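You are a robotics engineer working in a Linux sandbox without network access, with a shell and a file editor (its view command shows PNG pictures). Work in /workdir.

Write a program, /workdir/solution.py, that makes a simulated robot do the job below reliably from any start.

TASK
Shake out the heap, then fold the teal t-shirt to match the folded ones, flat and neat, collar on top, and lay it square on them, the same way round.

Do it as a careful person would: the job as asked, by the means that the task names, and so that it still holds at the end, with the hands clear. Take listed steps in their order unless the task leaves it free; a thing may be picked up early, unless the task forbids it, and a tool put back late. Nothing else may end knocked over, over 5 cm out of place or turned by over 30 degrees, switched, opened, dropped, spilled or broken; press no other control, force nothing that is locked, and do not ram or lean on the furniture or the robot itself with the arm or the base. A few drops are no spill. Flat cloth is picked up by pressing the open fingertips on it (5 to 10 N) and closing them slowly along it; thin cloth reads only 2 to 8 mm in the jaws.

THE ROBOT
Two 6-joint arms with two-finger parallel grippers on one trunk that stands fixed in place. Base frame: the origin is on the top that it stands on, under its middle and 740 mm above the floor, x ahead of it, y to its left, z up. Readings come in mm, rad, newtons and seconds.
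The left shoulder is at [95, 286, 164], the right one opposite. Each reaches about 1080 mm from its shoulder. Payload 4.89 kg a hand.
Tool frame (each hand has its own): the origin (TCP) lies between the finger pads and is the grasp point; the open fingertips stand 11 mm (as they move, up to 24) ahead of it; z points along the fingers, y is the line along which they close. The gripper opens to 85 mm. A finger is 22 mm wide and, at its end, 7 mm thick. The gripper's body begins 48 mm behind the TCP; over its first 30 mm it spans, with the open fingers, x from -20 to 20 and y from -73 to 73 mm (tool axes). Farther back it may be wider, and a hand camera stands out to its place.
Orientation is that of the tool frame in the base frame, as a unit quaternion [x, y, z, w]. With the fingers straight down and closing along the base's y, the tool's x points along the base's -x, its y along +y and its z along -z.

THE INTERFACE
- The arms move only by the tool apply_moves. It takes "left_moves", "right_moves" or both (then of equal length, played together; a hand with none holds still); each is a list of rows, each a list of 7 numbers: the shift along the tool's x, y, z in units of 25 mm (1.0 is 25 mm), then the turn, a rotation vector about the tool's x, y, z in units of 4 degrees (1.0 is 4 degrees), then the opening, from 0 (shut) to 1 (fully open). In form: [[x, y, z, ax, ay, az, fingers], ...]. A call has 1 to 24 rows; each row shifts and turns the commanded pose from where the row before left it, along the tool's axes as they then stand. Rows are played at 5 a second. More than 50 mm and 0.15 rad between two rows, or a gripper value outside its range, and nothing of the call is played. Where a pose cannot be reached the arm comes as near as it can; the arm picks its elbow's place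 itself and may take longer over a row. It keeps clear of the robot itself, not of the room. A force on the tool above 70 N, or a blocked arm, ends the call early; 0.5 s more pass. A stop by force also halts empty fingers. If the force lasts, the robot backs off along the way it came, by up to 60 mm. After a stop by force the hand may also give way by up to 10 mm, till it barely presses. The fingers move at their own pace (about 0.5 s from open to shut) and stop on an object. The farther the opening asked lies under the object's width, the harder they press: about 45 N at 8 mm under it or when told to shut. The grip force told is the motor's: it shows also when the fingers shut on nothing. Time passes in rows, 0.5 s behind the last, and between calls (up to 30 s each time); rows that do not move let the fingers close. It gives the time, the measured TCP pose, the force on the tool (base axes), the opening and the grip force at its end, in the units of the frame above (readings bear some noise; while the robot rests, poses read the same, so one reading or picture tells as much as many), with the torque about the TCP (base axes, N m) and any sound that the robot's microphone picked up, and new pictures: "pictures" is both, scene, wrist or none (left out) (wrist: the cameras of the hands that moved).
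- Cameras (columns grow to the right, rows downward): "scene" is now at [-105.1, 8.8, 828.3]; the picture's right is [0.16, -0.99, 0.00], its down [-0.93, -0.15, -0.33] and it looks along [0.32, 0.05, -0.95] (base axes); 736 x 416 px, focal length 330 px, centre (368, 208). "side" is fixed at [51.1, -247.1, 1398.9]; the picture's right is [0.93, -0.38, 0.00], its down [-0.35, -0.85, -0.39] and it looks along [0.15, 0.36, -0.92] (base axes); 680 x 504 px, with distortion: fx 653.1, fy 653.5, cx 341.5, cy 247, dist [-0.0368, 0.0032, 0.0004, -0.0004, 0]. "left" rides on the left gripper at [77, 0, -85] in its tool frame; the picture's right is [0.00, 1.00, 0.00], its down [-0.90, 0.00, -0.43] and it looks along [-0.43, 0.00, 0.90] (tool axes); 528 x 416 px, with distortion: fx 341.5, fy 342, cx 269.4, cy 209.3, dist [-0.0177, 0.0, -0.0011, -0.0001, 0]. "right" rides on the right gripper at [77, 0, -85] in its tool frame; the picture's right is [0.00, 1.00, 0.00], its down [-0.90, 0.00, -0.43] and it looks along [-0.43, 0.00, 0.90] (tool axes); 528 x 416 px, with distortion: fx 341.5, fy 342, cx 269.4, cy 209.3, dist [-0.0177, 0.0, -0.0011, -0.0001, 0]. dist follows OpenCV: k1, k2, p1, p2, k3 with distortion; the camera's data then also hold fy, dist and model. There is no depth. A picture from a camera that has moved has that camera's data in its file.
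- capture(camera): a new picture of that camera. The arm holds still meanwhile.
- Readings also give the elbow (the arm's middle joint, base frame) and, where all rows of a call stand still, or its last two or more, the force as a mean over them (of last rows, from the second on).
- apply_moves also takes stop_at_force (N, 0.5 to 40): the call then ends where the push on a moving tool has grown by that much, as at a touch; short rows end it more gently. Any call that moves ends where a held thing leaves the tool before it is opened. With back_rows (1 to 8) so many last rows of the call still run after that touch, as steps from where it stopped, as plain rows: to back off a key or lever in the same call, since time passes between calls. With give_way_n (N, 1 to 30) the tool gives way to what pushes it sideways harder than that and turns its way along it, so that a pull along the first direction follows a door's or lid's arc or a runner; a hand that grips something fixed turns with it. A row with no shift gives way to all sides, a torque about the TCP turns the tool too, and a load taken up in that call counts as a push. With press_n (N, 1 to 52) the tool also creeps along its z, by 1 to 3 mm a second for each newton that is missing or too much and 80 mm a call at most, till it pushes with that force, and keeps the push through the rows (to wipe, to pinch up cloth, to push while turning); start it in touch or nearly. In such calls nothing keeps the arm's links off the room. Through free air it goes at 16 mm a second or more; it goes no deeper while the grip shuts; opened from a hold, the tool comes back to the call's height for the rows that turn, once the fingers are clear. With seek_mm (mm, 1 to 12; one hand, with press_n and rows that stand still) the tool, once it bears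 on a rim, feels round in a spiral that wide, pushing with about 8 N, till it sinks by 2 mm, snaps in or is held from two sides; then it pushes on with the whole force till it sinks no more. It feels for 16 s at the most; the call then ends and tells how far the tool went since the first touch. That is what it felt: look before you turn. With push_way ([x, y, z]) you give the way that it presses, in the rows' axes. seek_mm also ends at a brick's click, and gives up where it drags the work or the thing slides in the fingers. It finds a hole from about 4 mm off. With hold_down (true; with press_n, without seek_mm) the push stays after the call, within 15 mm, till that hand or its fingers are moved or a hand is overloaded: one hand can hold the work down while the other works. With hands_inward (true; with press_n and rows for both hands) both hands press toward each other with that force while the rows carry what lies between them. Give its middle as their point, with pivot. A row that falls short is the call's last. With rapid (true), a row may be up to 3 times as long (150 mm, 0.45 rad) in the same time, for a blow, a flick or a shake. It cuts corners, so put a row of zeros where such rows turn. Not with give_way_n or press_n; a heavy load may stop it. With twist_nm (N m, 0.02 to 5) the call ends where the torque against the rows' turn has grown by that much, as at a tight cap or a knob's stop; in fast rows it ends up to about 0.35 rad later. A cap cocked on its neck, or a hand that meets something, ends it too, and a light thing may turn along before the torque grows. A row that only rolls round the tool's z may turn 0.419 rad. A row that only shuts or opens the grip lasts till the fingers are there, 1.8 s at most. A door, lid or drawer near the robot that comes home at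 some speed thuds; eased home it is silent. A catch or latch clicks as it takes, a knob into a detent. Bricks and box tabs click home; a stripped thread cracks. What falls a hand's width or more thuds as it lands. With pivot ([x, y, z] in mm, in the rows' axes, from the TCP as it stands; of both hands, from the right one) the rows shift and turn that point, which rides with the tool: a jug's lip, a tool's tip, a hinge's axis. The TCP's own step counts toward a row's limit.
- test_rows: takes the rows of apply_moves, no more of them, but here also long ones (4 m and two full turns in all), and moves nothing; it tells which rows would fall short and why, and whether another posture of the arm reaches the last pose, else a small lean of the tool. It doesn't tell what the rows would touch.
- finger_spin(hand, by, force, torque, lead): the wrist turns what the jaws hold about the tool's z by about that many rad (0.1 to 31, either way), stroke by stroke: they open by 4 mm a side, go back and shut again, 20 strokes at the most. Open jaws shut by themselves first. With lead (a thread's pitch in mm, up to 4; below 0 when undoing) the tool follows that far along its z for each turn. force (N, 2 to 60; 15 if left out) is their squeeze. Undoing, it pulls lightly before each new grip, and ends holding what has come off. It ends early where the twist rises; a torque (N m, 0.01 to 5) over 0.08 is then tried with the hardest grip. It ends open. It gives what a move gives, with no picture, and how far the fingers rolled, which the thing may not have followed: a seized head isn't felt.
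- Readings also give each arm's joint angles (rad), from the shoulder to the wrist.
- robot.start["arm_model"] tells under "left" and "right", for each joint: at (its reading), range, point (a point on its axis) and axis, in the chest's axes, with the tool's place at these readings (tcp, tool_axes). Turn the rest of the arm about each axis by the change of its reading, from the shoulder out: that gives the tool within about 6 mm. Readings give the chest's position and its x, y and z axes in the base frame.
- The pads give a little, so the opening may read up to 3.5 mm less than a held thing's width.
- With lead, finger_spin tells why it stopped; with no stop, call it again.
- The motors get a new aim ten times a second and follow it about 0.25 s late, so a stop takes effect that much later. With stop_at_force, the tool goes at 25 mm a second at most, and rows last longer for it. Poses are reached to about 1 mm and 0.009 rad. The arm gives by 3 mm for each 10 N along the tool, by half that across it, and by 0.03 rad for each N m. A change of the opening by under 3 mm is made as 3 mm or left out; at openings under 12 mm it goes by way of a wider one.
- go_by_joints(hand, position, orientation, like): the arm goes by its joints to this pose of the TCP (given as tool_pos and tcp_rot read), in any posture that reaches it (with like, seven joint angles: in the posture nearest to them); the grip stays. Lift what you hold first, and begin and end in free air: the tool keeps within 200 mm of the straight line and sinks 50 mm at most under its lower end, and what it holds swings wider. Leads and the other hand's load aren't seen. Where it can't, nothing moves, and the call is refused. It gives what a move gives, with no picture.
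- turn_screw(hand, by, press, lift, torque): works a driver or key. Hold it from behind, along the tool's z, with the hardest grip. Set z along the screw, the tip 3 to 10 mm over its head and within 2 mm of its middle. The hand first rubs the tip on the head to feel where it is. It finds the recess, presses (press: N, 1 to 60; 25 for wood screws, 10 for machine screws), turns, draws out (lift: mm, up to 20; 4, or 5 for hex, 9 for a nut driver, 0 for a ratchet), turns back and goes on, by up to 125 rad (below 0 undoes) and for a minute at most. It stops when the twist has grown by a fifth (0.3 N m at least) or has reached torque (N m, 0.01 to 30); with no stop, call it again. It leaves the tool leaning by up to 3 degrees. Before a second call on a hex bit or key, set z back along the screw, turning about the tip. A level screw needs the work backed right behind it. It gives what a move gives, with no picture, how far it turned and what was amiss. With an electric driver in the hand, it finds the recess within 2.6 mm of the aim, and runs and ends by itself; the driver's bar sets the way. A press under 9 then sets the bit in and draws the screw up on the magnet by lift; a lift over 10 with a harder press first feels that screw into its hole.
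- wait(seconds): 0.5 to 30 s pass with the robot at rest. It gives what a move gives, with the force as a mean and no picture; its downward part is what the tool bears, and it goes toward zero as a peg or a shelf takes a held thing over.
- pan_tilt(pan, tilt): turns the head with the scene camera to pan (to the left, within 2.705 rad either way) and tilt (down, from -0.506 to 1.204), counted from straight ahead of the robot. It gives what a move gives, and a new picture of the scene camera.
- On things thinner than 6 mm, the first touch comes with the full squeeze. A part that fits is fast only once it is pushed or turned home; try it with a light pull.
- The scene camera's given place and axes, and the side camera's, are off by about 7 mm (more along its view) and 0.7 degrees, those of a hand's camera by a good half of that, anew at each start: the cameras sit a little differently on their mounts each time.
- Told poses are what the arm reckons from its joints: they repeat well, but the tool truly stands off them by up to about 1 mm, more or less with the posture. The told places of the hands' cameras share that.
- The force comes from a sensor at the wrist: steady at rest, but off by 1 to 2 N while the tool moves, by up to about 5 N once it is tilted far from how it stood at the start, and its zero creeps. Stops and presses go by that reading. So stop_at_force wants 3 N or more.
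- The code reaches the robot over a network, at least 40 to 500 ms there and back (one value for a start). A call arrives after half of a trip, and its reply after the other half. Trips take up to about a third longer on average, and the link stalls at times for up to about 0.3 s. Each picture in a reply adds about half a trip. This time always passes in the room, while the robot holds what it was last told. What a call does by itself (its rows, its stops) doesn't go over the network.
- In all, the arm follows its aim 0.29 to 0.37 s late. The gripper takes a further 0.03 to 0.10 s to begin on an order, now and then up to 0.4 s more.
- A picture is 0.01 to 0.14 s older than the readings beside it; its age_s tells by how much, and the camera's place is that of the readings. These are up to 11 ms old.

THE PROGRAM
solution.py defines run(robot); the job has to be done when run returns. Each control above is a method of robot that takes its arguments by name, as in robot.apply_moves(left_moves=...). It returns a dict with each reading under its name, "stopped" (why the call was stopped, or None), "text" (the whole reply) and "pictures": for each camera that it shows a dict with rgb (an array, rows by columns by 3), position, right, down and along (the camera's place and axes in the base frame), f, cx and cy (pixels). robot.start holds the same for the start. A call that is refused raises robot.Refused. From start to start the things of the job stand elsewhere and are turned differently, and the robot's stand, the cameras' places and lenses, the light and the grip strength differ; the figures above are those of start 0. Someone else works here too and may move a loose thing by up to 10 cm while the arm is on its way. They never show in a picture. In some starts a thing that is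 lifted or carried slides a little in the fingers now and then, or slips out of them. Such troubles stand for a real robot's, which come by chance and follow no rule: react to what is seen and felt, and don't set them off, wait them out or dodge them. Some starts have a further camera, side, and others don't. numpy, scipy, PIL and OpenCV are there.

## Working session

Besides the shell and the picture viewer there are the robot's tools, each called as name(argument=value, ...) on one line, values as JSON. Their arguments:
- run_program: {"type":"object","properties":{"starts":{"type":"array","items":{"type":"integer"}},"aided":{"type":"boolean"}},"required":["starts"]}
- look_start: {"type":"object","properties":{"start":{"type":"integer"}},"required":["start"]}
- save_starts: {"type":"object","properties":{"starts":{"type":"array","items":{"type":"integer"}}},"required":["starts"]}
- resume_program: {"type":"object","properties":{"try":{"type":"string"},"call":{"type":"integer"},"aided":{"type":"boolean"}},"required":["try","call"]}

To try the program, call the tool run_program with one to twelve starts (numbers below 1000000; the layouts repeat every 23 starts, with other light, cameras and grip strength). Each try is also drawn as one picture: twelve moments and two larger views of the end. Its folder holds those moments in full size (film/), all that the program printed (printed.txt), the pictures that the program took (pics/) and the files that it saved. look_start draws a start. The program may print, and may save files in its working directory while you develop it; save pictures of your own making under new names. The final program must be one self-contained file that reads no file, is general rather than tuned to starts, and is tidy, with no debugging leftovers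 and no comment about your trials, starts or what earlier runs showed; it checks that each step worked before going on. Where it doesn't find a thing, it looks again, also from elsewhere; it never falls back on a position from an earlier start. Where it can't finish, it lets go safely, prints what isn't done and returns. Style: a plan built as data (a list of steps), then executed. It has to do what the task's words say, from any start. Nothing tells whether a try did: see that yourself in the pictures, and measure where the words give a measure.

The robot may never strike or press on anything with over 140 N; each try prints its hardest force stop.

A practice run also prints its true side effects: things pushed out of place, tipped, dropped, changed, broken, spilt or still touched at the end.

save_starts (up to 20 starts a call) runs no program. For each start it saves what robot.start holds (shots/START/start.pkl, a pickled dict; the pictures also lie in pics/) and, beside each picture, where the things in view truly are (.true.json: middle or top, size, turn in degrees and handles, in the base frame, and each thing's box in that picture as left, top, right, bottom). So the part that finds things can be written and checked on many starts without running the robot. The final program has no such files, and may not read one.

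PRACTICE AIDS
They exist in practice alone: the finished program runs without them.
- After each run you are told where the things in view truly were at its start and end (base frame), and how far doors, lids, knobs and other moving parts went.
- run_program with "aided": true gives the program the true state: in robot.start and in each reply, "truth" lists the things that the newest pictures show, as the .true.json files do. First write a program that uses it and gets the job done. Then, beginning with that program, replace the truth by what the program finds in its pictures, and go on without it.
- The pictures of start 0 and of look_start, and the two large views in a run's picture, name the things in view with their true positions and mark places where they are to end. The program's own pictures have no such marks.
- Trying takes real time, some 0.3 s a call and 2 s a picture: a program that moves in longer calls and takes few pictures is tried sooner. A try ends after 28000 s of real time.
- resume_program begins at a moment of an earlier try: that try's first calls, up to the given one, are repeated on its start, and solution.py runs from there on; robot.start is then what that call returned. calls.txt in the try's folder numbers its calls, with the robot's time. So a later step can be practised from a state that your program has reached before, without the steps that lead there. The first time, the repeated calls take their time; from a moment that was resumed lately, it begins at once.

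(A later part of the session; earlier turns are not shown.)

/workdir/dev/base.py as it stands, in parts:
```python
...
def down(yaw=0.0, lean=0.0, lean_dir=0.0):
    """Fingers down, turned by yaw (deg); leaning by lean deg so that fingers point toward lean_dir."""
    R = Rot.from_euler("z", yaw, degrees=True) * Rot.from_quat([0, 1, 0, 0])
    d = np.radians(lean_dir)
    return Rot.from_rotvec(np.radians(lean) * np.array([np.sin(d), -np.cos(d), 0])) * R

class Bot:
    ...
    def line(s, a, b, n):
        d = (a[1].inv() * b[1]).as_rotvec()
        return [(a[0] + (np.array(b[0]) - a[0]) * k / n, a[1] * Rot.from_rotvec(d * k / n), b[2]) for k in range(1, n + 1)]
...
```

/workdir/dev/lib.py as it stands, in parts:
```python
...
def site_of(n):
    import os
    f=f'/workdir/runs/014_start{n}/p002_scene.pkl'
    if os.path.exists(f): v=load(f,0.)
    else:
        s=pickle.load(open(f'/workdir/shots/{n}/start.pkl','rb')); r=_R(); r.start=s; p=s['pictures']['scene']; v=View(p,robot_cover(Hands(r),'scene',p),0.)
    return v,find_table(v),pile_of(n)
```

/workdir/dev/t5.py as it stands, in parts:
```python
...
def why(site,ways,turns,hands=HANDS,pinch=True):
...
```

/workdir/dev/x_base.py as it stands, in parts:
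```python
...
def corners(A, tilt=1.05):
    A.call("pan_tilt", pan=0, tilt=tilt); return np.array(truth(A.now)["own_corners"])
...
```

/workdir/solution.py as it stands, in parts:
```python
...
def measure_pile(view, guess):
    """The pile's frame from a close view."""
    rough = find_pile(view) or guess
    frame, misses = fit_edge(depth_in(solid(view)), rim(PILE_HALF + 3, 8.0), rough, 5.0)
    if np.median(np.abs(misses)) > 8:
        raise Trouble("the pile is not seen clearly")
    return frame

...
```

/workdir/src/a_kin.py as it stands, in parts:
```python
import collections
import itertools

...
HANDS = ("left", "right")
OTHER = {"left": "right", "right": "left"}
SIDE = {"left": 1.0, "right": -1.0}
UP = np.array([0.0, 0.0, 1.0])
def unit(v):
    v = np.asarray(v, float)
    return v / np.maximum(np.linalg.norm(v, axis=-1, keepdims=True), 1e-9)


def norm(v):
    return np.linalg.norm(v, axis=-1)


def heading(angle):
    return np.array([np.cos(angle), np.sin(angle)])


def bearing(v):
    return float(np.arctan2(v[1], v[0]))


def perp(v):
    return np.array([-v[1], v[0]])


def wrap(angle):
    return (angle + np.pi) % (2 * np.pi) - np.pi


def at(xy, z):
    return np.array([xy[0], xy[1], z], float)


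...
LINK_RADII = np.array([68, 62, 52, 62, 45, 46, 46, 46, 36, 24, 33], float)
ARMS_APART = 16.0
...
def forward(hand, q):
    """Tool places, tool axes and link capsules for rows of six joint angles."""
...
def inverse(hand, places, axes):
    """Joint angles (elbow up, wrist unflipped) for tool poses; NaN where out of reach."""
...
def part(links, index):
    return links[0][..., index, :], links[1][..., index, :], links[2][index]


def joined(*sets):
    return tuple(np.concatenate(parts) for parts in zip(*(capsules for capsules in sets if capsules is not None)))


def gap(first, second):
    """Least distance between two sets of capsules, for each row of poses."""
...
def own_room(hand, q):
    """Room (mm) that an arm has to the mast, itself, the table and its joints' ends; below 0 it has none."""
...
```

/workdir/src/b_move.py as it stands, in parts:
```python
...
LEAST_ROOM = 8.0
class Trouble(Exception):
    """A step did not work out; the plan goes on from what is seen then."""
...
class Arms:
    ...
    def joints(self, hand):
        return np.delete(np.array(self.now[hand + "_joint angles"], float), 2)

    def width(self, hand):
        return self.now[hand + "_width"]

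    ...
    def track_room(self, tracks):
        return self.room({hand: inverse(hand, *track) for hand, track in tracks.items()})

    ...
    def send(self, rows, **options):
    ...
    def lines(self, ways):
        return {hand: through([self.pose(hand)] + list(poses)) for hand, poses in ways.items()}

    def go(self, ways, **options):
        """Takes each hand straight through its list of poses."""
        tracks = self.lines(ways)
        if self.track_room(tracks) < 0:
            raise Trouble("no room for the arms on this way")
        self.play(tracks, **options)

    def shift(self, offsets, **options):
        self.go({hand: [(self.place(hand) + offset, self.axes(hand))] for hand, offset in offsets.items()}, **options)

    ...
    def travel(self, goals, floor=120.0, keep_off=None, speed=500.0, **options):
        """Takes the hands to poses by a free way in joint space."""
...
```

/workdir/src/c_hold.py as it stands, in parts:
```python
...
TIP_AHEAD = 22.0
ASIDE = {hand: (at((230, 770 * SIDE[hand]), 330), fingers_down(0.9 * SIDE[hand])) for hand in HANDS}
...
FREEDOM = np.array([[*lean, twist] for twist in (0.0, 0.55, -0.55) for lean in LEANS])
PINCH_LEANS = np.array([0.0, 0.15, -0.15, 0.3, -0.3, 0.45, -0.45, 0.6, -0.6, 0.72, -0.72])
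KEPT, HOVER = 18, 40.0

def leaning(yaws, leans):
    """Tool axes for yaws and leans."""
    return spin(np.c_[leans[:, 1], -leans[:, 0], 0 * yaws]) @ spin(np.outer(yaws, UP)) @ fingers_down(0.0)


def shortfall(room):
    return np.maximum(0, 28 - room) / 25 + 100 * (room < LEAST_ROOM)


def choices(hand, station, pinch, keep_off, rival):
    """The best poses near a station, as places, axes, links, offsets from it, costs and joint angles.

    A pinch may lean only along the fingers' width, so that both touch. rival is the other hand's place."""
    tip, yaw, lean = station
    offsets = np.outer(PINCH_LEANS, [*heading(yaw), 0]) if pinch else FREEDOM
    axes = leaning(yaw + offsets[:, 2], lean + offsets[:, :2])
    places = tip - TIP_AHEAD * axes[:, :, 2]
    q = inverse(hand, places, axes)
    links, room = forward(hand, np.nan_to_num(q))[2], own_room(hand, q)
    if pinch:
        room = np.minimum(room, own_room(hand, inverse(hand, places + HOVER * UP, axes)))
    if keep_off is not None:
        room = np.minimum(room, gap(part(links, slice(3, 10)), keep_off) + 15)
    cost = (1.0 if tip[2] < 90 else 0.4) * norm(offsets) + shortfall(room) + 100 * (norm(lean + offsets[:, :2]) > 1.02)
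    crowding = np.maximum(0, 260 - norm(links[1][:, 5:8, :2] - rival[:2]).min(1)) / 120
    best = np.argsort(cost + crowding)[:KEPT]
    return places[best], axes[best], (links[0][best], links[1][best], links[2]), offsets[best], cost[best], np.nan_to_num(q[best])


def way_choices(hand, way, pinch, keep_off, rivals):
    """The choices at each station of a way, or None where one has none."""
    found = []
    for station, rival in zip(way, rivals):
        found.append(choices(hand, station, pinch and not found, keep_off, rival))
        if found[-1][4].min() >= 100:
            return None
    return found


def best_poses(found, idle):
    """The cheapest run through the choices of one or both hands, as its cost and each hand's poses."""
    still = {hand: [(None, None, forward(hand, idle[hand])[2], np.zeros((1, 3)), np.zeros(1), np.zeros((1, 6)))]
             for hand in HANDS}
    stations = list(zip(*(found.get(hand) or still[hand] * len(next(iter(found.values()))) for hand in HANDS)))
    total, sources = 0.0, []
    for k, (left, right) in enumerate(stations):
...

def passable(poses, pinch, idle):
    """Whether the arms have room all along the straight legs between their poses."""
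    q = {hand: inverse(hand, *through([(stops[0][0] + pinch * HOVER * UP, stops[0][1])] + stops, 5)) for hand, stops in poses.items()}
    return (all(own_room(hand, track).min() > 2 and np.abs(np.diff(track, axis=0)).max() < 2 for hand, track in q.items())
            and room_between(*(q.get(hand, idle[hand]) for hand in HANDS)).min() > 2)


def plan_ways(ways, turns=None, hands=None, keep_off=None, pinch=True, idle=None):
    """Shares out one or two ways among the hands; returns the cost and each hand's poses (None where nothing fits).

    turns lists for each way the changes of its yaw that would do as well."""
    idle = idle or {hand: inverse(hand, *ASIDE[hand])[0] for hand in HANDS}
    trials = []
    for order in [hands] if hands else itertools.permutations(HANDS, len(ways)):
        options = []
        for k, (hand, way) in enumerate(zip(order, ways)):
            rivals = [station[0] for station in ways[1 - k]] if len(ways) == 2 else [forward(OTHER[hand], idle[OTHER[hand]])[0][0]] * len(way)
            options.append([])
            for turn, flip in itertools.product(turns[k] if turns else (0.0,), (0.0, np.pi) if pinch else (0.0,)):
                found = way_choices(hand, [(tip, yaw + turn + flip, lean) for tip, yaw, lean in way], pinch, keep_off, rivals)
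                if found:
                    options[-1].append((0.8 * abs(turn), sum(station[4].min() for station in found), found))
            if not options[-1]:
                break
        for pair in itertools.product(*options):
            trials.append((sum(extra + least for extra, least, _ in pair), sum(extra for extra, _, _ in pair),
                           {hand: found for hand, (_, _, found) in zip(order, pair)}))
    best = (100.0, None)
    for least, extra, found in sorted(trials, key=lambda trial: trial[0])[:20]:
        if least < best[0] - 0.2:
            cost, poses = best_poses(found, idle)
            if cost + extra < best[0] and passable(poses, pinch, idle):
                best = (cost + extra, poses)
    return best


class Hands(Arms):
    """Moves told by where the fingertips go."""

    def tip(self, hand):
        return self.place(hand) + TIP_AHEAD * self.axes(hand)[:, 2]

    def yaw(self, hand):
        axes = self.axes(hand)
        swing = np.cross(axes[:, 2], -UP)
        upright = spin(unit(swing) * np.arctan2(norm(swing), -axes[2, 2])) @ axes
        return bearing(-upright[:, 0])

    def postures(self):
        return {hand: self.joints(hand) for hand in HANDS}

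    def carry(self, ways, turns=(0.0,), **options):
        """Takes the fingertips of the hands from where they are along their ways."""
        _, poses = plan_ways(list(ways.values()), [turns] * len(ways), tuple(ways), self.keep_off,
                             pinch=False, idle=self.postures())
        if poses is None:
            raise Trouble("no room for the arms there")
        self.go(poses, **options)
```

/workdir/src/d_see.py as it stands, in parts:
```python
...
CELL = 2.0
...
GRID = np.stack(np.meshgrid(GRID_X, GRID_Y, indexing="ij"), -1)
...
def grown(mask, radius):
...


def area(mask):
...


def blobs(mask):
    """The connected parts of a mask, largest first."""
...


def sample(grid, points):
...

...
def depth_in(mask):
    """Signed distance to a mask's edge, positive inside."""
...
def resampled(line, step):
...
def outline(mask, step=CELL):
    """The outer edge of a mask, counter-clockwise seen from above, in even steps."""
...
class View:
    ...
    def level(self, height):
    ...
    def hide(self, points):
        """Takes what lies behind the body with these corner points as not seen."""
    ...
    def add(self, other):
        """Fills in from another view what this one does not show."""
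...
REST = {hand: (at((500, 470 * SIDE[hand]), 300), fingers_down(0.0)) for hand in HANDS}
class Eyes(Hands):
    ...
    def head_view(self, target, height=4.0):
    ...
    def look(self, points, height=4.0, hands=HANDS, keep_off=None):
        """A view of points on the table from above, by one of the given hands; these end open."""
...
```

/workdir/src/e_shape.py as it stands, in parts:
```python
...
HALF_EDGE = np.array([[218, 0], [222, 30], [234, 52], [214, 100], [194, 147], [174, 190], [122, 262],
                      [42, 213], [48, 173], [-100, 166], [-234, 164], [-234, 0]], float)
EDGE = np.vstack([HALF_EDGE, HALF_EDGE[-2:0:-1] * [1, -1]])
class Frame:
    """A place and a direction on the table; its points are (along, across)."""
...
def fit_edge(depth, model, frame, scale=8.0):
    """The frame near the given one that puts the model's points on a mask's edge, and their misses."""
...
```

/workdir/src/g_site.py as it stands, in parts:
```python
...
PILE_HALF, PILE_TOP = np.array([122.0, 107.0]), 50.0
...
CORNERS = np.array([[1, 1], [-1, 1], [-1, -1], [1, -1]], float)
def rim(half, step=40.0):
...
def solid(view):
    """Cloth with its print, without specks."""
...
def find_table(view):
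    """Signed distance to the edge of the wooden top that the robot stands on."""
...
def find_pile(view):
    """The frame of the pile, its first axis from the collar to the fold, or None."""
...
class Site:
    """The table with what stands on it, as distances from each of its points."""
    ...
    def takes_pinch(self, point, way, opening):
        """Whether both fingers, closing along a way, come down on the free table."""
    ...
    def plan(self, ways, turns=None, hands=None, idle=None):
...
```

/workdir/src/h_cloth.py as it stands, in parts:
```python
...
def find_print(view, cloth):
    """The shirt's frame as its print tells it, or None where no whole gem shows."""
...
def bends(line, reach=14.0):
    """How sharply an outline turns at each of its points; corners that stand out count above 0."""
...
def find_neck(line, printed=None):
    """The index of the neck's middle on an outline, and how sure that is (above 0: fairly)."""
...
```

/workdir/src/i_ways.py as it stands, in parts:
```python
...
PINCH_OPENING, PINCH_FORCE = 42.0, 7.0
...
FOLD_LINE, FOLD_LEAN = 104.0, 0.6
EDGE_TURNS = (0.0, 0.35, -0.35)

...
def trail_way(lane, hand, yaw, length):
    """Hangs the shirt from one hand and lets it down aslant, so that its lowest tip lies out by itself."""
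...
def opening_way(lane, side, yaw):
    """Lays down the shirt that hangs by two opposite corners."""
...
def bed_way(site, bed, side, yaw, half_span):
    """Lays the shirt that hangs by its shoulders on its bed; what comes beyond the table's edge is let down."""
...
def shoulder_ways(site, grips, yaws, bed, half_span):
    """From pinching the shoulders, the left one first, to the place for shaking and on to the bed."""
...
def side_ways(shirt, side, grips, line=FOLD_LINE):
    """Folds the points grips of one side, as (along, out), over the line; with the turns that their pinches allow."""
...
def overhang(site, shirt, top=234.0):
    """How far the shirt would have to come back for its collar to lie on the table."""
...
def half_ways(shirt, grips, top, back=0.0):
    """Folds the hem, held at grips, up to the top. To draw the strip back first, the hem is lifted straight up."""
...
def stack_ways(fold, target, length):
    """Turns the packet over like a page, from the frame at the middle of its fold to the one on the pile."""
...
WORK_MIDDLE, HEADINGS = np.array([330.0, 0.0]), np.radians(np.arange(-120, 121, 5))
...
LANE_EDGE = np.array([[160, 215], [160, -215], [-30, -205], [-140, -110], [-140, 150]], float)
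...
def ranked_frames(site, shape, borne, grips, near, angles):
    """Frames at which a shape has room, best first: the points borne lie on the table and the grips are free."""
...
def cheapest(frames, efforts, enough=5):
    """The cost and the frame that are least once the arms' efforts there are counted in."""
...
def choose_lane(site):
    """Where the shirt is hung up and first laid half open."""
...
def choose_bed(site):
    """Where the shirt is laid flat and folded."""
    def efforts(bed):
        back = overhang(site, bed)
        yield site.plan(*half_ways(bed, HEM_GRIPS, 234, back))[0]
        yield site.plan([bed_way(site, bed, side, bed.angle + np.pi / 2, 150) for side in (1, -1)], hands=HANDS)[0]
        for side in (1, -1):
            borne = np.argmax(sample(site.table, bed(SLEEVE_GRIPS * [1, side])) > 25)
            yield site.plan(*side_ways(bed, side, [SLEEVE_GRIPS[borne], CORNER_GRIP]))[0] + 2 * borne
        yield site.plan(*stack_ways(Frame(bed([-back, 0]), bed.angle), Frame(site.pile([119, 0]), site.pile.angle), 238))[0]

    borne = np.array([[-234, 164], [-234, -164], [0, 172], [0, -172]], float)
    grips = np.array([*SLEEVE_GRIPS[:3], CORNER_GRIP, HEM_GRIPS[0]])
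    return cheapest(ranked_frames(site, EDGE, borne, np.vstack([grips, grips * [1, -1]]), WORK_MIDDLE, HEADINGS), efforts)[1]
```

```bash
cd /workdir; cat > dev/t6.py <<'E'
exec(open('/workdir/dev/t5.py').read().split("if __name__")[0])
for n,bed in ((18,Frame((350,0),np.radians(0))),(6,Frame((330,130),np.radians(0))),):
    v,table,G=site_of(n); site=Site(table,G)
    w,t=stack_ways(bed,Frame(site.pile([119, 0]), site.pile.angle), 238)
    print([s[0].astype(int).tolist() for s in w[0]]);print([s[0].astype(int).tolist() for s in w[1]])
    why(site,w,t); why(site,w,t,HANDS[::-1])
E
OMP_NUM_THREADS=1 python3 dev/t6.py
```

```text
[[360, 80, 22], [424, 80, 170], [474, 80, 335], [156, 498, 335], [172, 504, 278], [250, 534, 190], [334, 567, 110], [384, 586, 68], [408, 595, 133]]
[[360, -80, 22], [424, -80, 170], [474, -80, 335], [213, 349, 335], [229, 355, 278], [307, 385, 190], [391, 417, 110], [442, 437, 68], [465, 446, 133]]
left 0.0 0 [0.0, 0.1, 0.1, 0.1, 0.1, 0.1, 0.1, 0.0, 0.1]
left 0.0 3 [0.0, 0.1, 0.1, 0.1, 0.1, 0.1, 0.1, 0.0, 0.1]
left -0.6 0 [0.0, 0.1, 0.1, 0.1, 0.1, 0.1, 0.1, 0.0, 0.1]
left -0.6 3 [0.0, 0.1, 0.1, 0.1, 0.1, 0.1, 0.1, 0.0, 0.1]
right 0.0 0 [0.0, 0.1, 0.1, 0.1, 0.1, 0.1, 0.2, 0.8, 0.3]
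right 0.0 3 [0.0, 0.1, 0.1, 0.1, 0.1, 0.1, 0.2, 0.8, 0.3]
right 0.6 0 [0.0, 0.1, 0.1, 0.1, 0.1, 0.1, 0.2, 0.8, 0.3]
right 0.6 3 [0.0, 0.1, 0.1, 0.1, 0.1, 0.1, 0.2, 0.8, 0.3]
210.2 False; 210.8 False; 210.4 False; 210.4 False; 108.4 False; 108.6 False; 109.0 False; 108.5 False; 210.1 False; 210.4 False; 210.3 False; 210.4 False; 109.7 False; 109.2 False; 109.4 False; 109.4 False; 
right 0.0 0 [0.0, 0.1, 0.1, 0.4, 0.3, 0.2, 102.2, 141.1, 141.1]
right 0.0 3 [0.0, 0.1, 0.0, 0.4, 0.3, 0.2, 102.2, 141.1, 141.1]
right -0.6 0 [0.0, 0.1, 0.1, 0.4, 0.3, 0.2, 102.2, 141.1, 141.1]
right -0.6 3 [102.7, 0.3, 0.2, 0.5, 0.4, 0.3, 102.3, 141.1, 141.1]
left 0.0 0 [0.0, 0.1, 0.0, 0.1, 0.1, 0.1, 0.1, 0.0, 0.1]
left 0.0 3 [0.0, 0.1, 0.1, 0.1, 0.1, 0.1, 0.1, 0.0, 0.1]
left 0.6 0 [102.7, 0.3, 0.2, 0.0, 0.1, 0.1, 0.1, 0.0, 0.0]
left 0.6 3 [0.0, 0.1, 0.1, 0.1, 0.1, 0.1, 0.1, 0.0, 0.1]

[[340, 210, 22], [404, 210, 170], [454, 210, 335], [378, 122, 335], [318, 12, 335], [282, -107, 335], [274, -222, 335], [284, -318, 335], [267, -314, 278], [185, -298, 190], [96, -281, 110], [43, -271, 68], [19, -266, 133]]
[[340, 50, 22], [404, 50, 170], [454, 50, 335], [467, -10, 335], [466, -48, 335], [439, -75, 335], [386, -108, 335], [314, -161, 335], [298, -157, 278], [215, -141, 190], [127, -124, 110], [74, -114, 68], [49, -109, 133]]
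left 0.0 0 [0.0, 0.1, 0.1, 0.1, 0.1, 0.1, 0.0, 0.1, 0.1, 0.1, 0.0, 0.2, 0.1]
left 0.0 3 [0.0, 0.1, 0.1, 0.1, 0.1, 0.1, 0.0, 0.1, 0.0, 0.0, 0.1, 0.6, 0.3]
left -0.6 0 [0.0, 0.1, 0.1, 0.1, 0.2, 0.0, 0.0, 0.1, 0.1, 0.1, 0.0, 0.2, 0.1]
left -0.6 3 [0.0, 0.1, 0.0, 0.1, 0.1, 0.1, 0.0, 0.1, 0.1, 0.1, 0.0, 0.2, 0.1]
right 0.0 0 [0.0, 0.1, 0.1, 0.1, 0.1, 0.2, 0.1, 0.1, 0.1, 0.1, 0.1, 0.9, 0.3]
right 0.0 3 [0.0, 0.1, 0.1, 0.1, 0.1, 0.1, 0.1, 0.1, 0.1, 0.1, 0.0, 0.2, 0.1]
right 0.6 0 [0.0, 0.1, 0.1, 0.0, 0.2, 0.1, 0.1, 0.1, 0.1, 0.1, 0.1, 0.7, 0.3]
right 0.6 3 [0.0, 0.1, 0.1, 0.1, 0.1, 0.1, 0.1, 0.1, 0.1, 0.1, 0.0, 0.2, 0.1]
822.1 False; 822.0 False; 922.8 False; 722.2 False; 622.0 False; 723.2 False; 823.7 False; 623.1 False; 822.9 False; 823.5 False; 923.1 False; 724.2 False; 722.8 False; 722.7 False; 824.0 False; 622.5 False; 
right 0.0 0 [0.0, 0.1, 0.1, 0.1, 0.1, 0.0, 0.0, 0.1, 0.0, 0.1, 0.1, 0.0, 0.0]
right 0.0 3 [0.0, 0.1, 0.1, 0.1, 0.1, 0.1, 0.1, 0.0, 0.0, 0.1, 0.1, 0.2, 0.0]
right -0.6 0 [0.0, 0.1, 0.1, 0.0, 0.1, 0.1, 0.1, 0.1, 0.0, 0.1, 0.1, 0.0, 0.0]
right -0.6 3 [105.2, 0.3, 0.2, 0.0, 0.1, 0.1, 0.1, 0.0, 0.0, 0.1, 0.2, 0.0, 0.0]
left 0.0 0 [0.0, 0.1, 0.0, 0.1, 0.1, 0.1, 0.1, 0.1, 0.1, 0.1, 0.1, 0.6, 0.3]
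left 0.0 3 [0.0, 0.1, 0.1, 0.1, 0.1, 0.1, 0.1, 0.1, 0.1, 0.1, 0.1, 0.8, 0.3]
left 0.6 0 [0.0, 0.1, 0.1, 0.1, 0.0, 0.1, 0.1, 0.1, 0.1, 0.1, 0.1, 0.6, 0.3]
left 0.6 3 [0.0, 0.1, 0.1, 0.1, 0.1, 0.1, 0.1, 0.1, 0.1, 0.2, 0.2, 0.6, 0.3]
616.7 False; 516.7 False; 615.8 False; 516.8 False; 415.7 False; 315.9 False; 414.4 False; 315.3 False; 614.0 False; 514.8 False; 513.6 False; 415.1 False; 
```

```bash
cd /workdir; cat >> dev/t6.py <<'E'
    if n==18:
        for K in (18,40,70):
            KEPT=K
            for h in (80,90):
                w2=[[(p+at((h-80)*sg*perp(heading(y-np.pi/2)),0),y,l) for p,y,l in way] for sg,way in zip((1,-1),w)]
                f=[[choices(hd,s,i==0,site.pile_rods,w2[1-k][i][0]) for i,s in enumerate([(p,y+fl,l) for p,y,l in w2[k]])] for k,hd,fl in ((0,'left',np.pi),(1,'right',0))]
                print(K,h,[int((gap(part((l[2][0][:, None], l[2][1][:, None], LINK_RADII), slice(2, 11)), part(r[2], slice(2, 11)))-1000*(l[4][:,None]+r[4]>100)).max()) for l,r in zip(*f)])
E
sed -i 's/^    why(site,w,t); why.*$//' dev/t6.py; OMP_NUM_THREADS=1 python3 dev/t6.py
```

```text
[[360, 80, 22], [424, 80, 170], [474, 80, 335], [156, 498, 335], [172, 504, 278], [250, 534, 190], [334, 567, 110], [384, 586, 68], [408, 595, 133]]
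[[360, -80, 22], [424, -80, 170], [474, -80, 335], [213, 349, 335], [229, 355, 278], [307, 385, 190], [391, 417, 110], [442, 437, 68], [465, 446, 133]]
18 80 [112, 114, 114, 9, 50, 68, 112, 112, 112]
18 90 [132, 134, 134, 9, -6, 67, 129, 132, 132]
40 80 [112, 114, 114, 78, 70, 97, 112, 112, 112]
40 90 [132, 134, 134, 35, 74, 102, 129, 132, 132]
70 80 [112, 114, 114, 78, 70, 97, 112, 112, 112]
70 90 [132, 134, 134, 35, 74, 102, 129, 132, 132]
[[340, 210, 22], [404, 210, 170], [454, 210, 335], [378, 122, 335], [318, 12, 335], [282, -107, 335], [274, -222, 335], [284, -318, 335], [267, -314, 278], [185, -298, 190], [96, -281, 110], [43, -271, 68], [19, -266, 133]]
[[340, 50, 22], [404, 50, 170], [454, 50, 335], [467, -10, 335], [466, -48, 335], [439, -75, 335], [386, -108, 335], [314, -161, 335], [298, -157, 278], [215, -141, 190], [127, -124, 110], [74, -114, 68], [49, -109, 133]]
```

```bash
cd /workdir; python3 - <<'E'
s=open('src/c_hold.py').read()
a=s.index('def shortfall'); b=s.index('def passable')
s=s[:a]+'''def shortfall(room):
    return np.maximum(0, 28 - room) / 25 + 100 * (room < LEAST_ROOM)


Choices = collections.namedtuple("Choices", "places axes starts ends offsets costs joints")


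def choices(hand, station, pinch, keep_off, rival):
    """The poses near a station, best first.

    A pinch may lean only along the fingers' width, so that both touch. rival is the other hand's place."""
    tip, yaw, lean = station
    offsets = np.outer(PINCH_LEANS, [*heading(yaw), 0]) if pinch else FREEDOM
    axes = leaning(yaw + offsets[:, 2], lean + offsets[:, :2])
    places = tip - TIP_AHEAD * axes[:, :, 2]
    q = inverse(hand, places, axes)
    links, room = forward(hand, np.nan_to_num(q))[2], own_room(hand, q)
    if pinch:
        room = np.minimum(room, own_room(hand, inverse(hand, places + HOVER * UP, axes)))
    if keep_off is not None:
        room = np.minimum(room, gap(part(links, slice(3, 10)), keep_off) + 15)
    costs = (1.0 if tip[2] < 90 else 0.4) * norm(offsets) + shortfall(room) + 100 * (norm(lean + offsets[:, :2]) > 1.02)
    crowding = np.maximum(0, 260 - norm(links[1][:, 5:8, :2] - rival[:2]).min(1)) / 120
    order = np.argsort(costs + crowding)
    order = order[costs[order] < 100]
    return Choices(*(field[order] for field in (places, axes, links[0], links[1], offsets, costs, np.nan_to_num(q))))


def way_choices(hand, way, pinch, keep_off, rivals):
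    """The choices at each station of a way, or None where one has none."""
    found = []
    for station, rival in zip(way, rivals):
        found.append(choices(hand, station, pinch and not found, keep_off, rival))
        if not len(found[-1].costs):
            return None
    return found


def best_poses(found, idle, kept):
    """The cheapest run through the first choices of one or both hands, as its cost and each hand's poses."""
    count, runs = len(next(iter(found.values()))), []
    for hand in HANDS:
        places, axes, links = forward(hand, idle[hand])
        still = Choices(places, axes, links[0], links[1], np.zeros((1, 3)), np.zeros(1), np.zeros((1, 6)))
        runs.append([Choices(*(field[:kept] for field in options)) for options in found.get(hand, [still] * count)])
    total, sources = 0.0, []
    for k, (left, right) in enumerate(zip(*runs)):
        if k:
            left_step, right_step = (0.5 * norm(run[k].offsets[:, None] - run[k - 1].offsets)
                                     + 100 * (norm(run[k].joints[:, None] - run[k - 1].joints) > 3) for run in runs)
            left_sums = left_step[:, :, None] + total
            right_sums = left_sums.min(1)[:, None] + right_step
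            sources.append((left_sums.argmin(1), right_sums.argmin(2)))
            total = right_sums.min(2)
        apart = gap(part((left.starts[:, None], left.ends[:, None], LINK_RADII), slice(2, 11)),
                    part((right.starts, right.ends, LINK_RADII), slice(2, 11)))
        total = total + left.costs[:, None] + right.costs + shortfall(apart - ARMS_APART)
        if total.min() >= 100:
            return 100.0, None
    picks = [np.unravel_index(np.argmin(total), total.shape)]
    for left_source, right_source in reversed(sources):
        picks.insert(0, (left_source[picks[0][0], right_source[picks[0]]], right_source[picks[0]]))
    return float(total.min()), {hand: [(options.places[pick[k]], options.axes[pick[k]]) for options, pick in zip(runs[k], picks)]
                                for k, hand in enumerate(HANDS) if hand in found}


'''+s[b:]
s=s.replace("sum(station[4].min() for station in found)","sum(station.costs.min() for station in found)")
a=s.index('    best = (100.0, None)\n    for least'); b=s.index('class Hands')
s=s[:a]+'''    trials.sort(key=lambda trial: trial[0])
    best = (100.0, None)
    for kept, count in ((16, 20), (44, 6)):
        for least, extra, found in trials[:count]:
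            if least < best[0] - 0.2:
                cost, poses = best_poses(found, idle, kept)
                if cost + extra < best[0] and passable(poses, pinch, idle):
                    best = (cost + extra, poses)
        if best[1]:
            break
    return best


'''+s[b:]
s=s.replace("KEPT, HOVER = 18, 40.0","HOVER = 40.0")
open('src/c_hold.py','w').write(s)
s=open('src/i_ways.py').read()
s=s.replace('''    return cheapest(ranked_frames(site, EDGE, borne, np.vstack([grips, grips * [1, -1]]), WORK_MIDDLE, HEADINGS), efforts)[1]''',
'''    angles = HEADINGS[abs(wrap(HEADINGS - site.pile.angle)) < 2.45]
    return cheapest(ranked_frames(site, EDGE, borne, np.vstack([grips, grips * [1, -1]]), WORK_MIDDLE, angles), efforts)[1]''')
open('src/i_ways.py','w').write(s)
E
cat > src/j_job.py <<'E'


# ---------------------------------------------------------------- the job

BODY = np.vstack([resampled(HALF_EDGE[8:11], 12), resampled(HALF_EDGE[8:11] * [1, -1], 12)])
HEM = resampled(np.array([[-234.0, 150.0], [-234.0, -150.0]]), 12)
SHOULDERS = resampled(np.vstack([HALF_EDGE[4:0:-1], HALF_EDGE[:5] * [1, -1]]), 12)
SHOULDER_ARC, STICKS_OUT = 150.0, 119.0


class Spoilt(Trouble):
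    """The shirt lies so that trying the same step again is of no use."""


class Sight:
    """The shirt as it was seen from above."""

    def __init__(self, view, cloth):
        self.view, self.cloth = view, cloth
        self.line, self.depth = outline(cloth), depth_in(cloth)

    def grip_at(self, point):
        """A place for a pinch just inside a point of the outline."""
        return GRID[self.cloth & (norm(GRID - point) < 22)].mean(0)

    def tangent(self, index):
        return unit(self.line[(index + 8) % len(self.line)] - self.line[(index - 8) % len(self.line)])

    def ink(self):
        return area(grown(grown(self.cloth, -8) & self.view.seen & ~self.view.teal & ~self.view.wood, 0))


class Job(Eyes):
    """The steps of the job. Each checks what it began with or left, and raises Trouble where that is amiss."""

    def __init__(self, robot):
        super().__init__(robot)
        self.site = self.lane = self.bed = self.shirt = self.sight = self.holder = None
        self.corners, self.at_corner, self.grabs = [], False, 0

    # looking

    def cloth_in(self, view, near):
        """The shirt's mask in a view: the teal near a place that is not the pile's."""
        cloths = [blob for blob in blobs(solid(view.hide(self.site.pile_box)) & (self.site.table > -120)) if area(blob) > 2500]
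        if not cloths:
            raise Spoilt("the shirt is not seen")
        return max(cloths, key=lambda blob: area(blob & (norm(GRID - near) < 300)) + 0.01 * area(blob))

    def see(self, points, height=4.0):
        """The shirt at the points where it should lie, seen anew unless it has not been touched since."""
        if self.sight is None:
            view = self.look(points, height)
            cloth = self.cloth_in(view, points.mean(0))
            unseen = grown(cloth, 8) & ~view.seen & (self.site.free > 12)
            if area(unseen) > 500:
                view.add(self.look(GRID[unseen].mean(0) + rim(np.array([120, 120]), 60), height).hide(self.site.pile_box))
                cloth = self.cloth_in(view, points.mean(0))
            self.sight = Sight(view, cloth)
        return self.sight

    def measure_pile(self, places):
        for place in places:
            pile = measure_pile(self.look(place + rim(PILE_HALF + 45, 60), PILE_TOP - 5))
            if pile is not None:
                return pile
        raise Trouble("the pile is not seen")

    # handling

    def holds(self, hand):
        return self.opening[hand] == 0 and self.width(hand) > 1.0

    def check_hold(self, hands):
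        if not all(self.holds(hand) for hand in hands):
            raise Trouble("the cloth is not in the fingers")

    def approach(self, poses, opening, others=ASIDE, keep_off=None):
        """Brings the opened hands down to their first poses."""
        self.sight = None
        hover = {hand: (stops[0][0] + HOVER * UP, stops[0][1]) for hand, stops in poses.items()}
        self.travel({**others, **hover}, keep_off=keep_off, opening=dict.fromkeys(poses, opening / 85))
        self.go({hand: stops[:1] for hand, stops in poses.items()})

    def pinch(self, poses, opening=PINCH_OPENING, **options):
        """Pinches the cloth at the first of each hand's poses, and returns the rest of them."""
        if poses is None:
            raise Trouble("the arms have no room to take the cloth there")
        self.approach(poses, opening, **options)
        self.send({hand: [[0] * 6 + [opening / 85]] * 2 + [[0] * 7] for hand in poses}, press_n=PINCH_FORCE)
        self.check_hold(poses)
        return {hand: stops[1:] for hand, stops in poses.items()}

    def put(self, poses, speed):
        """Carries the cloth through the poses, lets go at the last but one and draws off to the last."""
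        self.go({hand: stops[:-1] for hand, stops in poses.items()}, speed=speed)
        self.check_hold(poses)
        self.grip(dict.fromkeys(poses, 0.4))
        self.go({hand: stops[-1:] for hand, stops in poses.items()})

    def plan_held(self, ways, turns=(0.0,)):
        _, poses = plan_ways(list(ways.values()), [turns] * len(ways), tuple(ways), self.keep_off, False, self.postures())
        if poses is None:
            raise Trouble("the arms have no room to carry the cloth there")
        return poses

    def shake(self, hands, stroke):
        swing = {hand: [(self.place(hand) + stroke, self.axes(hand))] for hand in hands}
        if self.track_room(self.lines(swing)) < 0:
            stroke = 80 * UP
        shifts = [stroke, 0 * stroke, -stroke, 0 * stroke] * 2 + [0 * stroke] * 3
        self.send({hand: [[*self.axes(hand).T @ shift / 25, 0, 0, 0, 0] for shift in shifts] for hand in hands}, rapid=True)
        self.check_hold(hands)

    def let_go(self):
        """Lowers what the hands hold onto the table, opens them and lifts them off it."""
        holding = [hand for hand in HANDS if self.holds(hand) and self.tip(hand)[2] > 150]
        shut = [hand for hand in HANDS if self.opening[hand] < 0.9]
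        self.holder = None
        with contextlib.suppress(Trouble):
            if holding:
                middle = np.mean([self.tip(hand)[:2] for hand in holding], 0)
                self.carry({hand: [(at(self.tip(hand)[:2] + self.lane.origin - middle, z), self.yaw(hand), (0, 0))
                                   for z in (self.tip(hand)[2], 90)] for hand in holding}, TURNS_ROUND)
        with contextlib.suppress(Trouble):
            if shut:
                self.sight = None
                self.grip(dict.fromkeys(shut, 0.5))
                self.shift({hand: max(5.0, 150 - self.tip(hand)[2]) * UP for hand in shut})

    # the steps

    def survey(self):
        self.keep_off = None
        self.travel(ASIDE, opening=dict.fromkeys(HANDS, 1.0))
        view = self.head_view((300, 0, 0), 0.0)
        table, rough = find_table(view), find_pile(view.level(PILE_TOP - 5))
        places = ([] if rough is None else [rough.origin]) + [np.array([330.0, y]) for y in (400, -400, 0)]
        self.site = Site(table, self.measure_pile(places))
        self.keep_off = self.site.pile_rods
        self.lane, self.bed = choose_lane(self.site), choose_bed(self.site)
        if self.lane is None or self.bed is None:
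            raise Trouble("no place on the table is fit for folding")

    def take_hold(self):
        """Takes a corner that an earlier step has picked out, or else the middle of the heap."""
        corners, self.corners = self.corners, []
        plans = [self.site.plan([[(at(point, z), yaw, (0, 0)) for z in (6, 200)]], [TURNS_ROUND], (hand,))
                 for hand, point, yaw in corners if self.site.takes_pinch(point, perp(heading(yaw)), PINCH_OPENING)]
        poses = next((poses for _, poses in plans if poses), None)
        self.at_corner = poses is not None
        poses = self.pinch(poses) if poses else self.grab_heap()
        self.holder, = poses
        self.go(poses, speed=400)

    def grab_heap(self):
        self.travel(ASIDE, opening=dict.fromkeys(HANDS, 1.0))
        view = self.head_view((300, 0, 0), 20.0)
        heap = self.cloth_in(view, self.lane.origin)
        depth = np.minimum(depth_in(heap), self.site.free)
        spots = GRID[depth >= min(35.0, 0.7 * depth.max())]
        order = np.argsort(norm(spots - GRID[heap].mean(0) - min(self.grabs, 2) * 30 * self.dice.normal(size=2)))
        self.grabs += 1
        for spot in spots[order[np.linspace(0, 1, 12) ** 2 * (len(order) - 1) // 1 == -1] if False else order[(np.linspace(0, 1, 12) ** 2 * (len(order) - 1)).astype(int)]]:
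            for hand in HANDS:
                _, poses = self.site.plan([[(at(spot, z), -0.8 * SIDE[hand], (0, 0)) for z in (38, 200)]], [TURNS_ROUND], (hand,))
                if poses:
                    self.approach(poses, PINCH_OPENING - 4)
                    self.grip({hand: 0.0})
                    if self.holds(hand):
                        return {hand: poses[hand][1:]}
                    place, axes = poses[hand][0]
                    self.grip({hand: PINCH_OPENING / 85})
                    self.send({hand: [[0] * 6 + [PINCH_OPENING / 85]] * 2 + [[0] * 7]}, press_n=PINCH_FORCE)
                    self.check_hold(poses)
                    return {hand: poses[hand][1:]}
        raise Trouble("the arms cannot reach the shirt")

    def take_far_tip(self):
        """Lets the shirt hang from the holding hand and pinches its lowest tip with the other."""
        holder, free = self.holder, OTHER[self.holder]
        way, landing = trail_way(self.lane, holder, -0.8 * SIDE[holder], 500 if self.at_corner else 400)
        poses = self.plan_held({holder: way}, TURNS_ROUND)[holder]
        self.go({holder: poses[:2]}, speed=450, rest=3)
        self.go({holder: poses[2:]})
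        self.check_hold([holder])
        top = self.tip(holder)
        toward = unit(top[:2] - landing)
        keep_off = joined(self.keep_off, (top[None], at(top[:2] - 60 * toward, 40)[None], np.array([45.0])))
        for _ in range(2):
            view = self.look(landing - 20 * toward + rim(np.array([130, 130]), 65), hands=(free,), keep_off=keep_off)
            sight = Sight(view, self.cloth_in(view, landing))
            offsets = sight.line - top[:2]
            clear = sample(depth_in(view.seen), sight.line) > 10
            score = np.where(clear & (offsets @ toward < -50), norm(offsets) + 25 * bends(sight.line, 24.0), -np.inf)
            for _ in range(3):
                tip = sight.line[np.argmax(score)]
                grip, yaw = sight.grip_at(tip), bearing(top[:2] - tip) + np.pi / 2
                turns = [turn for turn in TURNS_ROUND if self.site.takes_pinch(grip, perp(heading(yaw + turn)), PINCH_OPENING)]
                if turns and np.isfinite(score.max()):
                    _, poses = self.site.plan([[(at(grip, z), yaw, (0, 0)) for z in (6, 130)]], [turns], (free,), self.postures())
                    if poses:
                        return self.pinch(poses, others={}, keep_off=keep_off)
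                score = np.where(norm(sight.line - tip) < 30, -np.inf, score)
        raise Trouble("no tip of the shirt can be taken")

    def find_corners(self):
        """Goes from tip to tip until the hands hold two opposite corners."""
        if not self.at_corner:
            lift = self.take_far_tip()
            self.grip({self.holder: 1.0})
            self.go(lift, speed=300)
            self.travel({self.holder: ASIDE[self.holder]})
            self.holder, self.at_corner = OTHER[self.holder], True
        self.go(self.take_far_tip(), speed=300)

    def lay_open(self):
        ways = {hand: opening_way(self.lane, SIDE[hand], self.yaw(hand)) for hand in HANDS}
        poses = self.plan_held(ways, TURNS_ROUND)
        self.go({hand: stops[:1] for hand, stops in poses.items()}, speed=350)
        self.put({hand: stops[1:] for hand, stops in poses.items()}, 240)

    def pick_corners(self, sight):
        """Picks out corners from which the shirt will hang with its front the right way."""
        local = self.lane.local(sight.line)
        near = local[local[:, 0] < local[:, 0].min() + 60]
        if np.ptp(near[:, 1]) > 290 and np.ptp(local[:, 0]) > 270:
            crossed, way = sight.ink() > 300, -1
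        else:
            crossed, way = area(sight.view.purple & sight.cloth) < 1500, 1
        points = {side: sight.line[np.argmax(local @ [way, side])] for side in (1, -1)}
        neck = sight.line[find_neck(sight.line)[0]]
        self.corners = [(hand, sight.grip_at(points[side]), self.lane.angle)
                        for side in sorted(points, key=lambda side: -norm(points[side] - neck))
                        for hand in HANDS if (SIDE[hand] != side) == crossed]

    def shake_out(self):
        """Takes the shirt by its shoulders, shakes it and lays it face down."""
        sight = self.see(self.lane(resampled(np.vstack([LANE_EDGE, LANE_EDGE[:1]]), 70) * 1.15))
        printed = find_print(sight.view, sight.cloth)
        neck, sureness = find_neck(sight.line, printed) if printed else (0, -1.0)
        if sureness < 0:
            self.pick_corners(sight)
            raise Spoilt("the shoulders do not show")
        self.lay_by_shoulders(sight, neck, -1, SHOULDER_ARC)

    def lay_by_shoulders(self, sight, neck, sense, arc):
        for arc in (arc, arc - 18, arc - 36):
            spots = [(neck + side * sense * int(arc / CELL)) % len(sight.line) for side in (1, -1)]
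            grips = [sight.line[spot] + 8 * perp(sight.tangent(spot)) for spot in spots]
            if all(self.site.takes_pinch(grip, perp(sight.tangent(spot)), PINCH_OPENING) for grip, spot in zip(grips, spots)):
                half_span = min(0.94 * arc, norm(grips[0] - grips[1]) / 2 + 8)
                ways, turns, hands = shoulder_ways(self.site, grips, [bearing(sight.tangent(spot)) for spot in spots], self.bed, half_span)
                _, poses = self.site.plan(ways, turns, hands)
                if poses:
                    break
        else:
            self.pick_corners(sight)
            raise Spoilt("the shoulders cannot be taken")
        poses = self.pinch(poses)
        self.go({hand: stops[:-BED_STATIONS] for hand, stops in poses.items()}, speed=350)
        self.check_hold(HANDS)
        self.shake(HANDS, at(90 * self.bed.axes[0], 30))
        self.shift({hand: at(36 * SIDE[hand] * self.bed.axes[1], 0) for hand in HANDS}, stop_at_force=3, speed=40)
        self.check_hold(HANDS)
        half_span = norm(self.tip("left") - self.tip("right")) / 2 - 3
        laid = {}
        for hand, way in zip(HANDS, ways):
            planned = way[-BED_STATIONS:]
            actual = bed_way(self.site, self.bed, SIDE[hand], 0.0, half_span)
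            laid[hand] = [(place + new[0] - old[0], axes) for (place, axes), new, old in zip(poses[hand][-BED_STATIONS:], actual, planned)]
        self.put(laid, 240)
        self.shirt = self.bed

    def borne(self, points):
        return points[sample(self.site.free, self.shirt(points)) > 8]

    def see_shirt(self, shape, height=4.0):
        points = self.shirt(resampled(np.vstack([shape, shape[:1]]), 70))
        return self.see(points[sample(self.site.table, points) > -40], height)

    def check_flat(self):
        sight = self.see_shirt(EDGE * 1.06)
        for _ in range(2):
            model = self.borne(np.vstack([BODY, HEM, SHOULDERS]))
            self.shirt, misses = fit_edge(sight.depth, model, self.shirt, 10.0)
        if np.percentile(np.abs(misses), 85) > 22 or sight.ink() > 300:
            raise Spoilt("the shirt does not lie flat")

    def loose_grips(self, sight, side):
        """For the upper and the lower part of one side, where it sticks out beyond its fold: places to take it, best first."""
        local, found = self.shirt.local(sight.line) * [1, side], []
        for region, slant in ((local[:, 0] > -70, 0.15), (local[:, 0] <= -70, -0.25)):
            score, grips = np.where(region & (local[:, 1] > STICKS_OUT), local @ [slant, 1], -np.inf), []
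            while np.isfinite(score.max()) and len(grips) < 4:
                point = sight.line[np.argmax(score)]
                grip = sight.grip_at(point)
                if self.site.takes_pinch(grip, self.shirt.axes[1], PINCH_OPENING):
                    grips.append(self.shirt.local(grip) * [1, side])
                score = np.where(norm(sight.line - point) < 25, -np.inf, score)
            if grips:
                found.append(grips)
        return found

    def fold_side(self, side):
        for attempt in range(3):
            found = self.loose_grips(self.see_shirt(EDGE * [1.06, 0.9], 8.0), side)
            if not found:
                return
            pairs = sorted(itertools.product(*map(enumerate, found)), key=lambda pair: sum(rank for rank, _ in pair))
            options = [[grip for _, grip in pair] for pair in pairs[:6]] + [[grip] for grips in found for grip in grips[:2]]
            plans = (self.site.plan(*side_ways(self.shirt, side, grips))[1] for grips in options)
            self.put(self.pinch(next((poses for poses in plans if poses), None)), 140)

    def fold_half(self):
        sight = self.see_shirt(CORNERS * [250, 130], 8.0)
        local = self.shirt.local(sight.line)
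        lower = local[(local[:, 0] > -215) & (local[:, 0] < -150)]
        hems = [local[(abs(local[:, 1] - across) < 12) & (local[:, 0] < 0)] for across in (lower[:, 1].max() - 22, lower[:, 1].min() + 22)]
        if not len(lower) or not all(map(len, hems)):
            raise Spoilt("the hem is not where it should be")
        grips = np.array([hem.mean(0) + [9, 0] for hem in hems])
        back = overhang(self.site, self.shirt)
        top = 234.0 if back else local[:, 0].max()
        poses = self.pinch(self.site.plan(*half_ways(self.shirt, grips, top, back))[1])
        if back:
            self.go({hand: stops[:1] for hand, stops in poses.items()}, speed=120)
            for hand in HANDS:
                self.view(hand)
            self.head_view((300, 0, 0))
            poses = {hand: stops[1:] for hand, stops in poses.items()}
        self.put(poses, 160)
        self.shirt = Frame(self.shirt([-back, 0]), self.shirt.angle)

    def stack(self):
        self.site = Site(self.site.table, self.measure_pile([self.site.pile.origin]))
        self.keep_off = self.site.pile_rods
        sight = self.see_shirt(CORNERS * [150, 140] + [117, 0], 14.0)
        middle, misses = fit_edge(sight.depth, rim(np.array([117.0, 107.0]), 10), Frame(self.shirt([117, 0]), self.shirt.angle))
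        local = middle.local(sight.line)
        fold, top = (np.median(local[(abs(local[:, 1]) < 80) & (end * local[:, 0] > 0), 0]) for end in (-1, 1))
        ways, turns = stack_ways(Frame(middle([fold, 0]), middle.angle), Frame(self.site.pile([119, 0]), self.site.pile.angle), 238)
        poses = self.pinch(self.site.plan(ways, turns)[1], STACK_OPENING)
        self.go({hand: stops[:-5] for hand, stops in poses.items()}, speed=180)
        self.put({hand: stops[-5:] for hand, stops in poses.items()}, 120)

    def check_stack(self):
        view = self.look(self.site.pile(rim(PILE_HALF + 45, 60)), PILE_TOP + 15)

    def clear(self):
        self.travel(REST, opening=dict.fromkeys(HANDS, 1.0))


Step = collections.namedtuple("Step", "name action tries back")
PLAN = [
    Step("survey the table", Job.survey, 3, "survey the table"),
    Step("take hold of the shirt", Job.take_hold, 3, "survey the table"),
    Step("find two corners", Job.find_corners, 1, "take hold of the shirt"),
    Step("lay it half open", Job.lay_open, 1, "take hold of the shirt"),
    Step("shake it out and lay it face down", Job.shake_out, 2, "take hold of the shirt"),
    Step("check that it lies flat", Job.check_flat, 2, "take hold of the shirt"),
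    Step("fold the right side in", lambda job: job.fold_side(-1), 3, "take hold of the shirt"),
    Step("fold the left side in", lambda job: job.fold_side(1), 3, "take hold of the shirt"),
    Step("fold it in half", Job.fold_half, 3, "take hold of the shirt"),
    Step("lay it on the pile", Job.stack, 3, "take hold of the shirt"),
    Step("check it on the pile", Job.check_stack, 3, "take hold of the shirt"),
]
TIME_LIMIT, MOST_TROUBLES = 1200.0, 40


def run(robot):
    job, names = Job(robot), [step.name for step in PLAN]
    index, tries, troubles = 0, 0, 0
    while index < len(PLAN) and troubles < MOST_TROUBLES and job.now["clock"] < TIME_LIMIT:
        step = PLAN[index]
        try:
            step.action(job)
            index, tries = index + 1, 0
        except Trouble as trouble:
            print(f"{step.name}: {trouble}")
            job.let_go()
            tries, troubles = tries + 1, troubles + 1
            if isinstance(trouble, Spoilt) or tries >= step.tries:
                index, tries = names.index(step.back), 0
    job.let_go()
    with contextlib.suppress(Trouble):
        job.clear()
    if index < len(PLAN):
        print("Not done: " + "; ".join(names[index:]))
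E
python3 - <<'E'
def sub(f,a,b):
    s=open(f).read(); assert a in s,(f,a); open(f,'w').write(s.replace(a,b,1))
sub('/workdir/src/a_kin.py','import itertools','import contextlib\nimport itertools')
sub('/workdir/src/j_job.py','spots[order[np.linspace(0, 1, 12) ** 2 * (len(order) - 1) // 1 == -1] if False else order[','spots[order[')
sub('/workdir/src/j_job.py',"                    place, axes = poses[hand][0]\n","")
sub('/workdir/src/i_ways.py','EDGE_TURNS = (0.0, 0.35, -0.35)','EDGE_TURNS, TURNS_ROUND = (0.0, 0.35, -0.35), (0.0, 0.8, -0.8, 1.57)\nBED_STATIONS, STACK_OPENING = 6, 38.0')
E
export OMP_NUM_THREADS=1; (timeout 570 python3 dev/t4.py 18 6 12 14 > /tmp/o1.txt 2>&1 &  timeout 570 python3 dev/t4.py 22 21 16 17 > /tmp/o2.txt 2>&1; wait); cat /tmp/o1.txt /tmp/o2.txt
```

```text
18 lane 0 bed -20 [ 300 -120] o5 t-8 b199 p21 sh 0.0 cpu 1/12 fails [0 0 0 0 0] [[1.7, 0.0, 1.6, 2.3, 3.9]]
6 lane 15 bed 35 [324 192] o0 t32 b17 p79 sh 0.9 cpu 1/26 fails [0 6 4 0 5] [[1.9, 0.9, 3.7, 0.8, 10.6]]
12 lane -10 bed -10 [388 -24] o0 t15 b15 p83 sh 0.0 cpu 1/12 fails [0 0 0 0 0] [[1.7, 0.0, 0.0, 0.0, 1.5]]
14 lane -5 bed -5 [364  -8] o0 t41 b21 p60 sh 0.0 cpu 1/11 fails [0 0 0 0 0] [[1.7, 0.0, 0.4, 0.2, 2.7]]
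22 lane 20 bed -80 [348 144] o0 t-19 b9 p44 sh 5.1 cpu 1/42 fails [ 3 28  6  2  6] [[4.1, 4.2, 5.5, 3.3, 5.7]]
21 lane -5 bed -10 [340 -32] o0 t17 b15 p37 sh 0.0 cpu 1/11 fails [0 0 0 0 0] [[2.0, 0.0, 0.7, 1.0, 1.9]]
16 lane 0 bed -10 [364 -32] o0 t13 b19 p61 sh 0.0 cpu 1/9 fails [0 0 0 0 0] [[1.8, 0.0, 0.1, 0.1, 3.7]]
17 lane -20 bed -40 [ 324 -136] o165 t-169 b-1 p41 sh 3.6 cpu 5/17 fails [ 4 10  0  0  0] [[2.5, 1.9, 5.2, 8.9, 2.7]]
```

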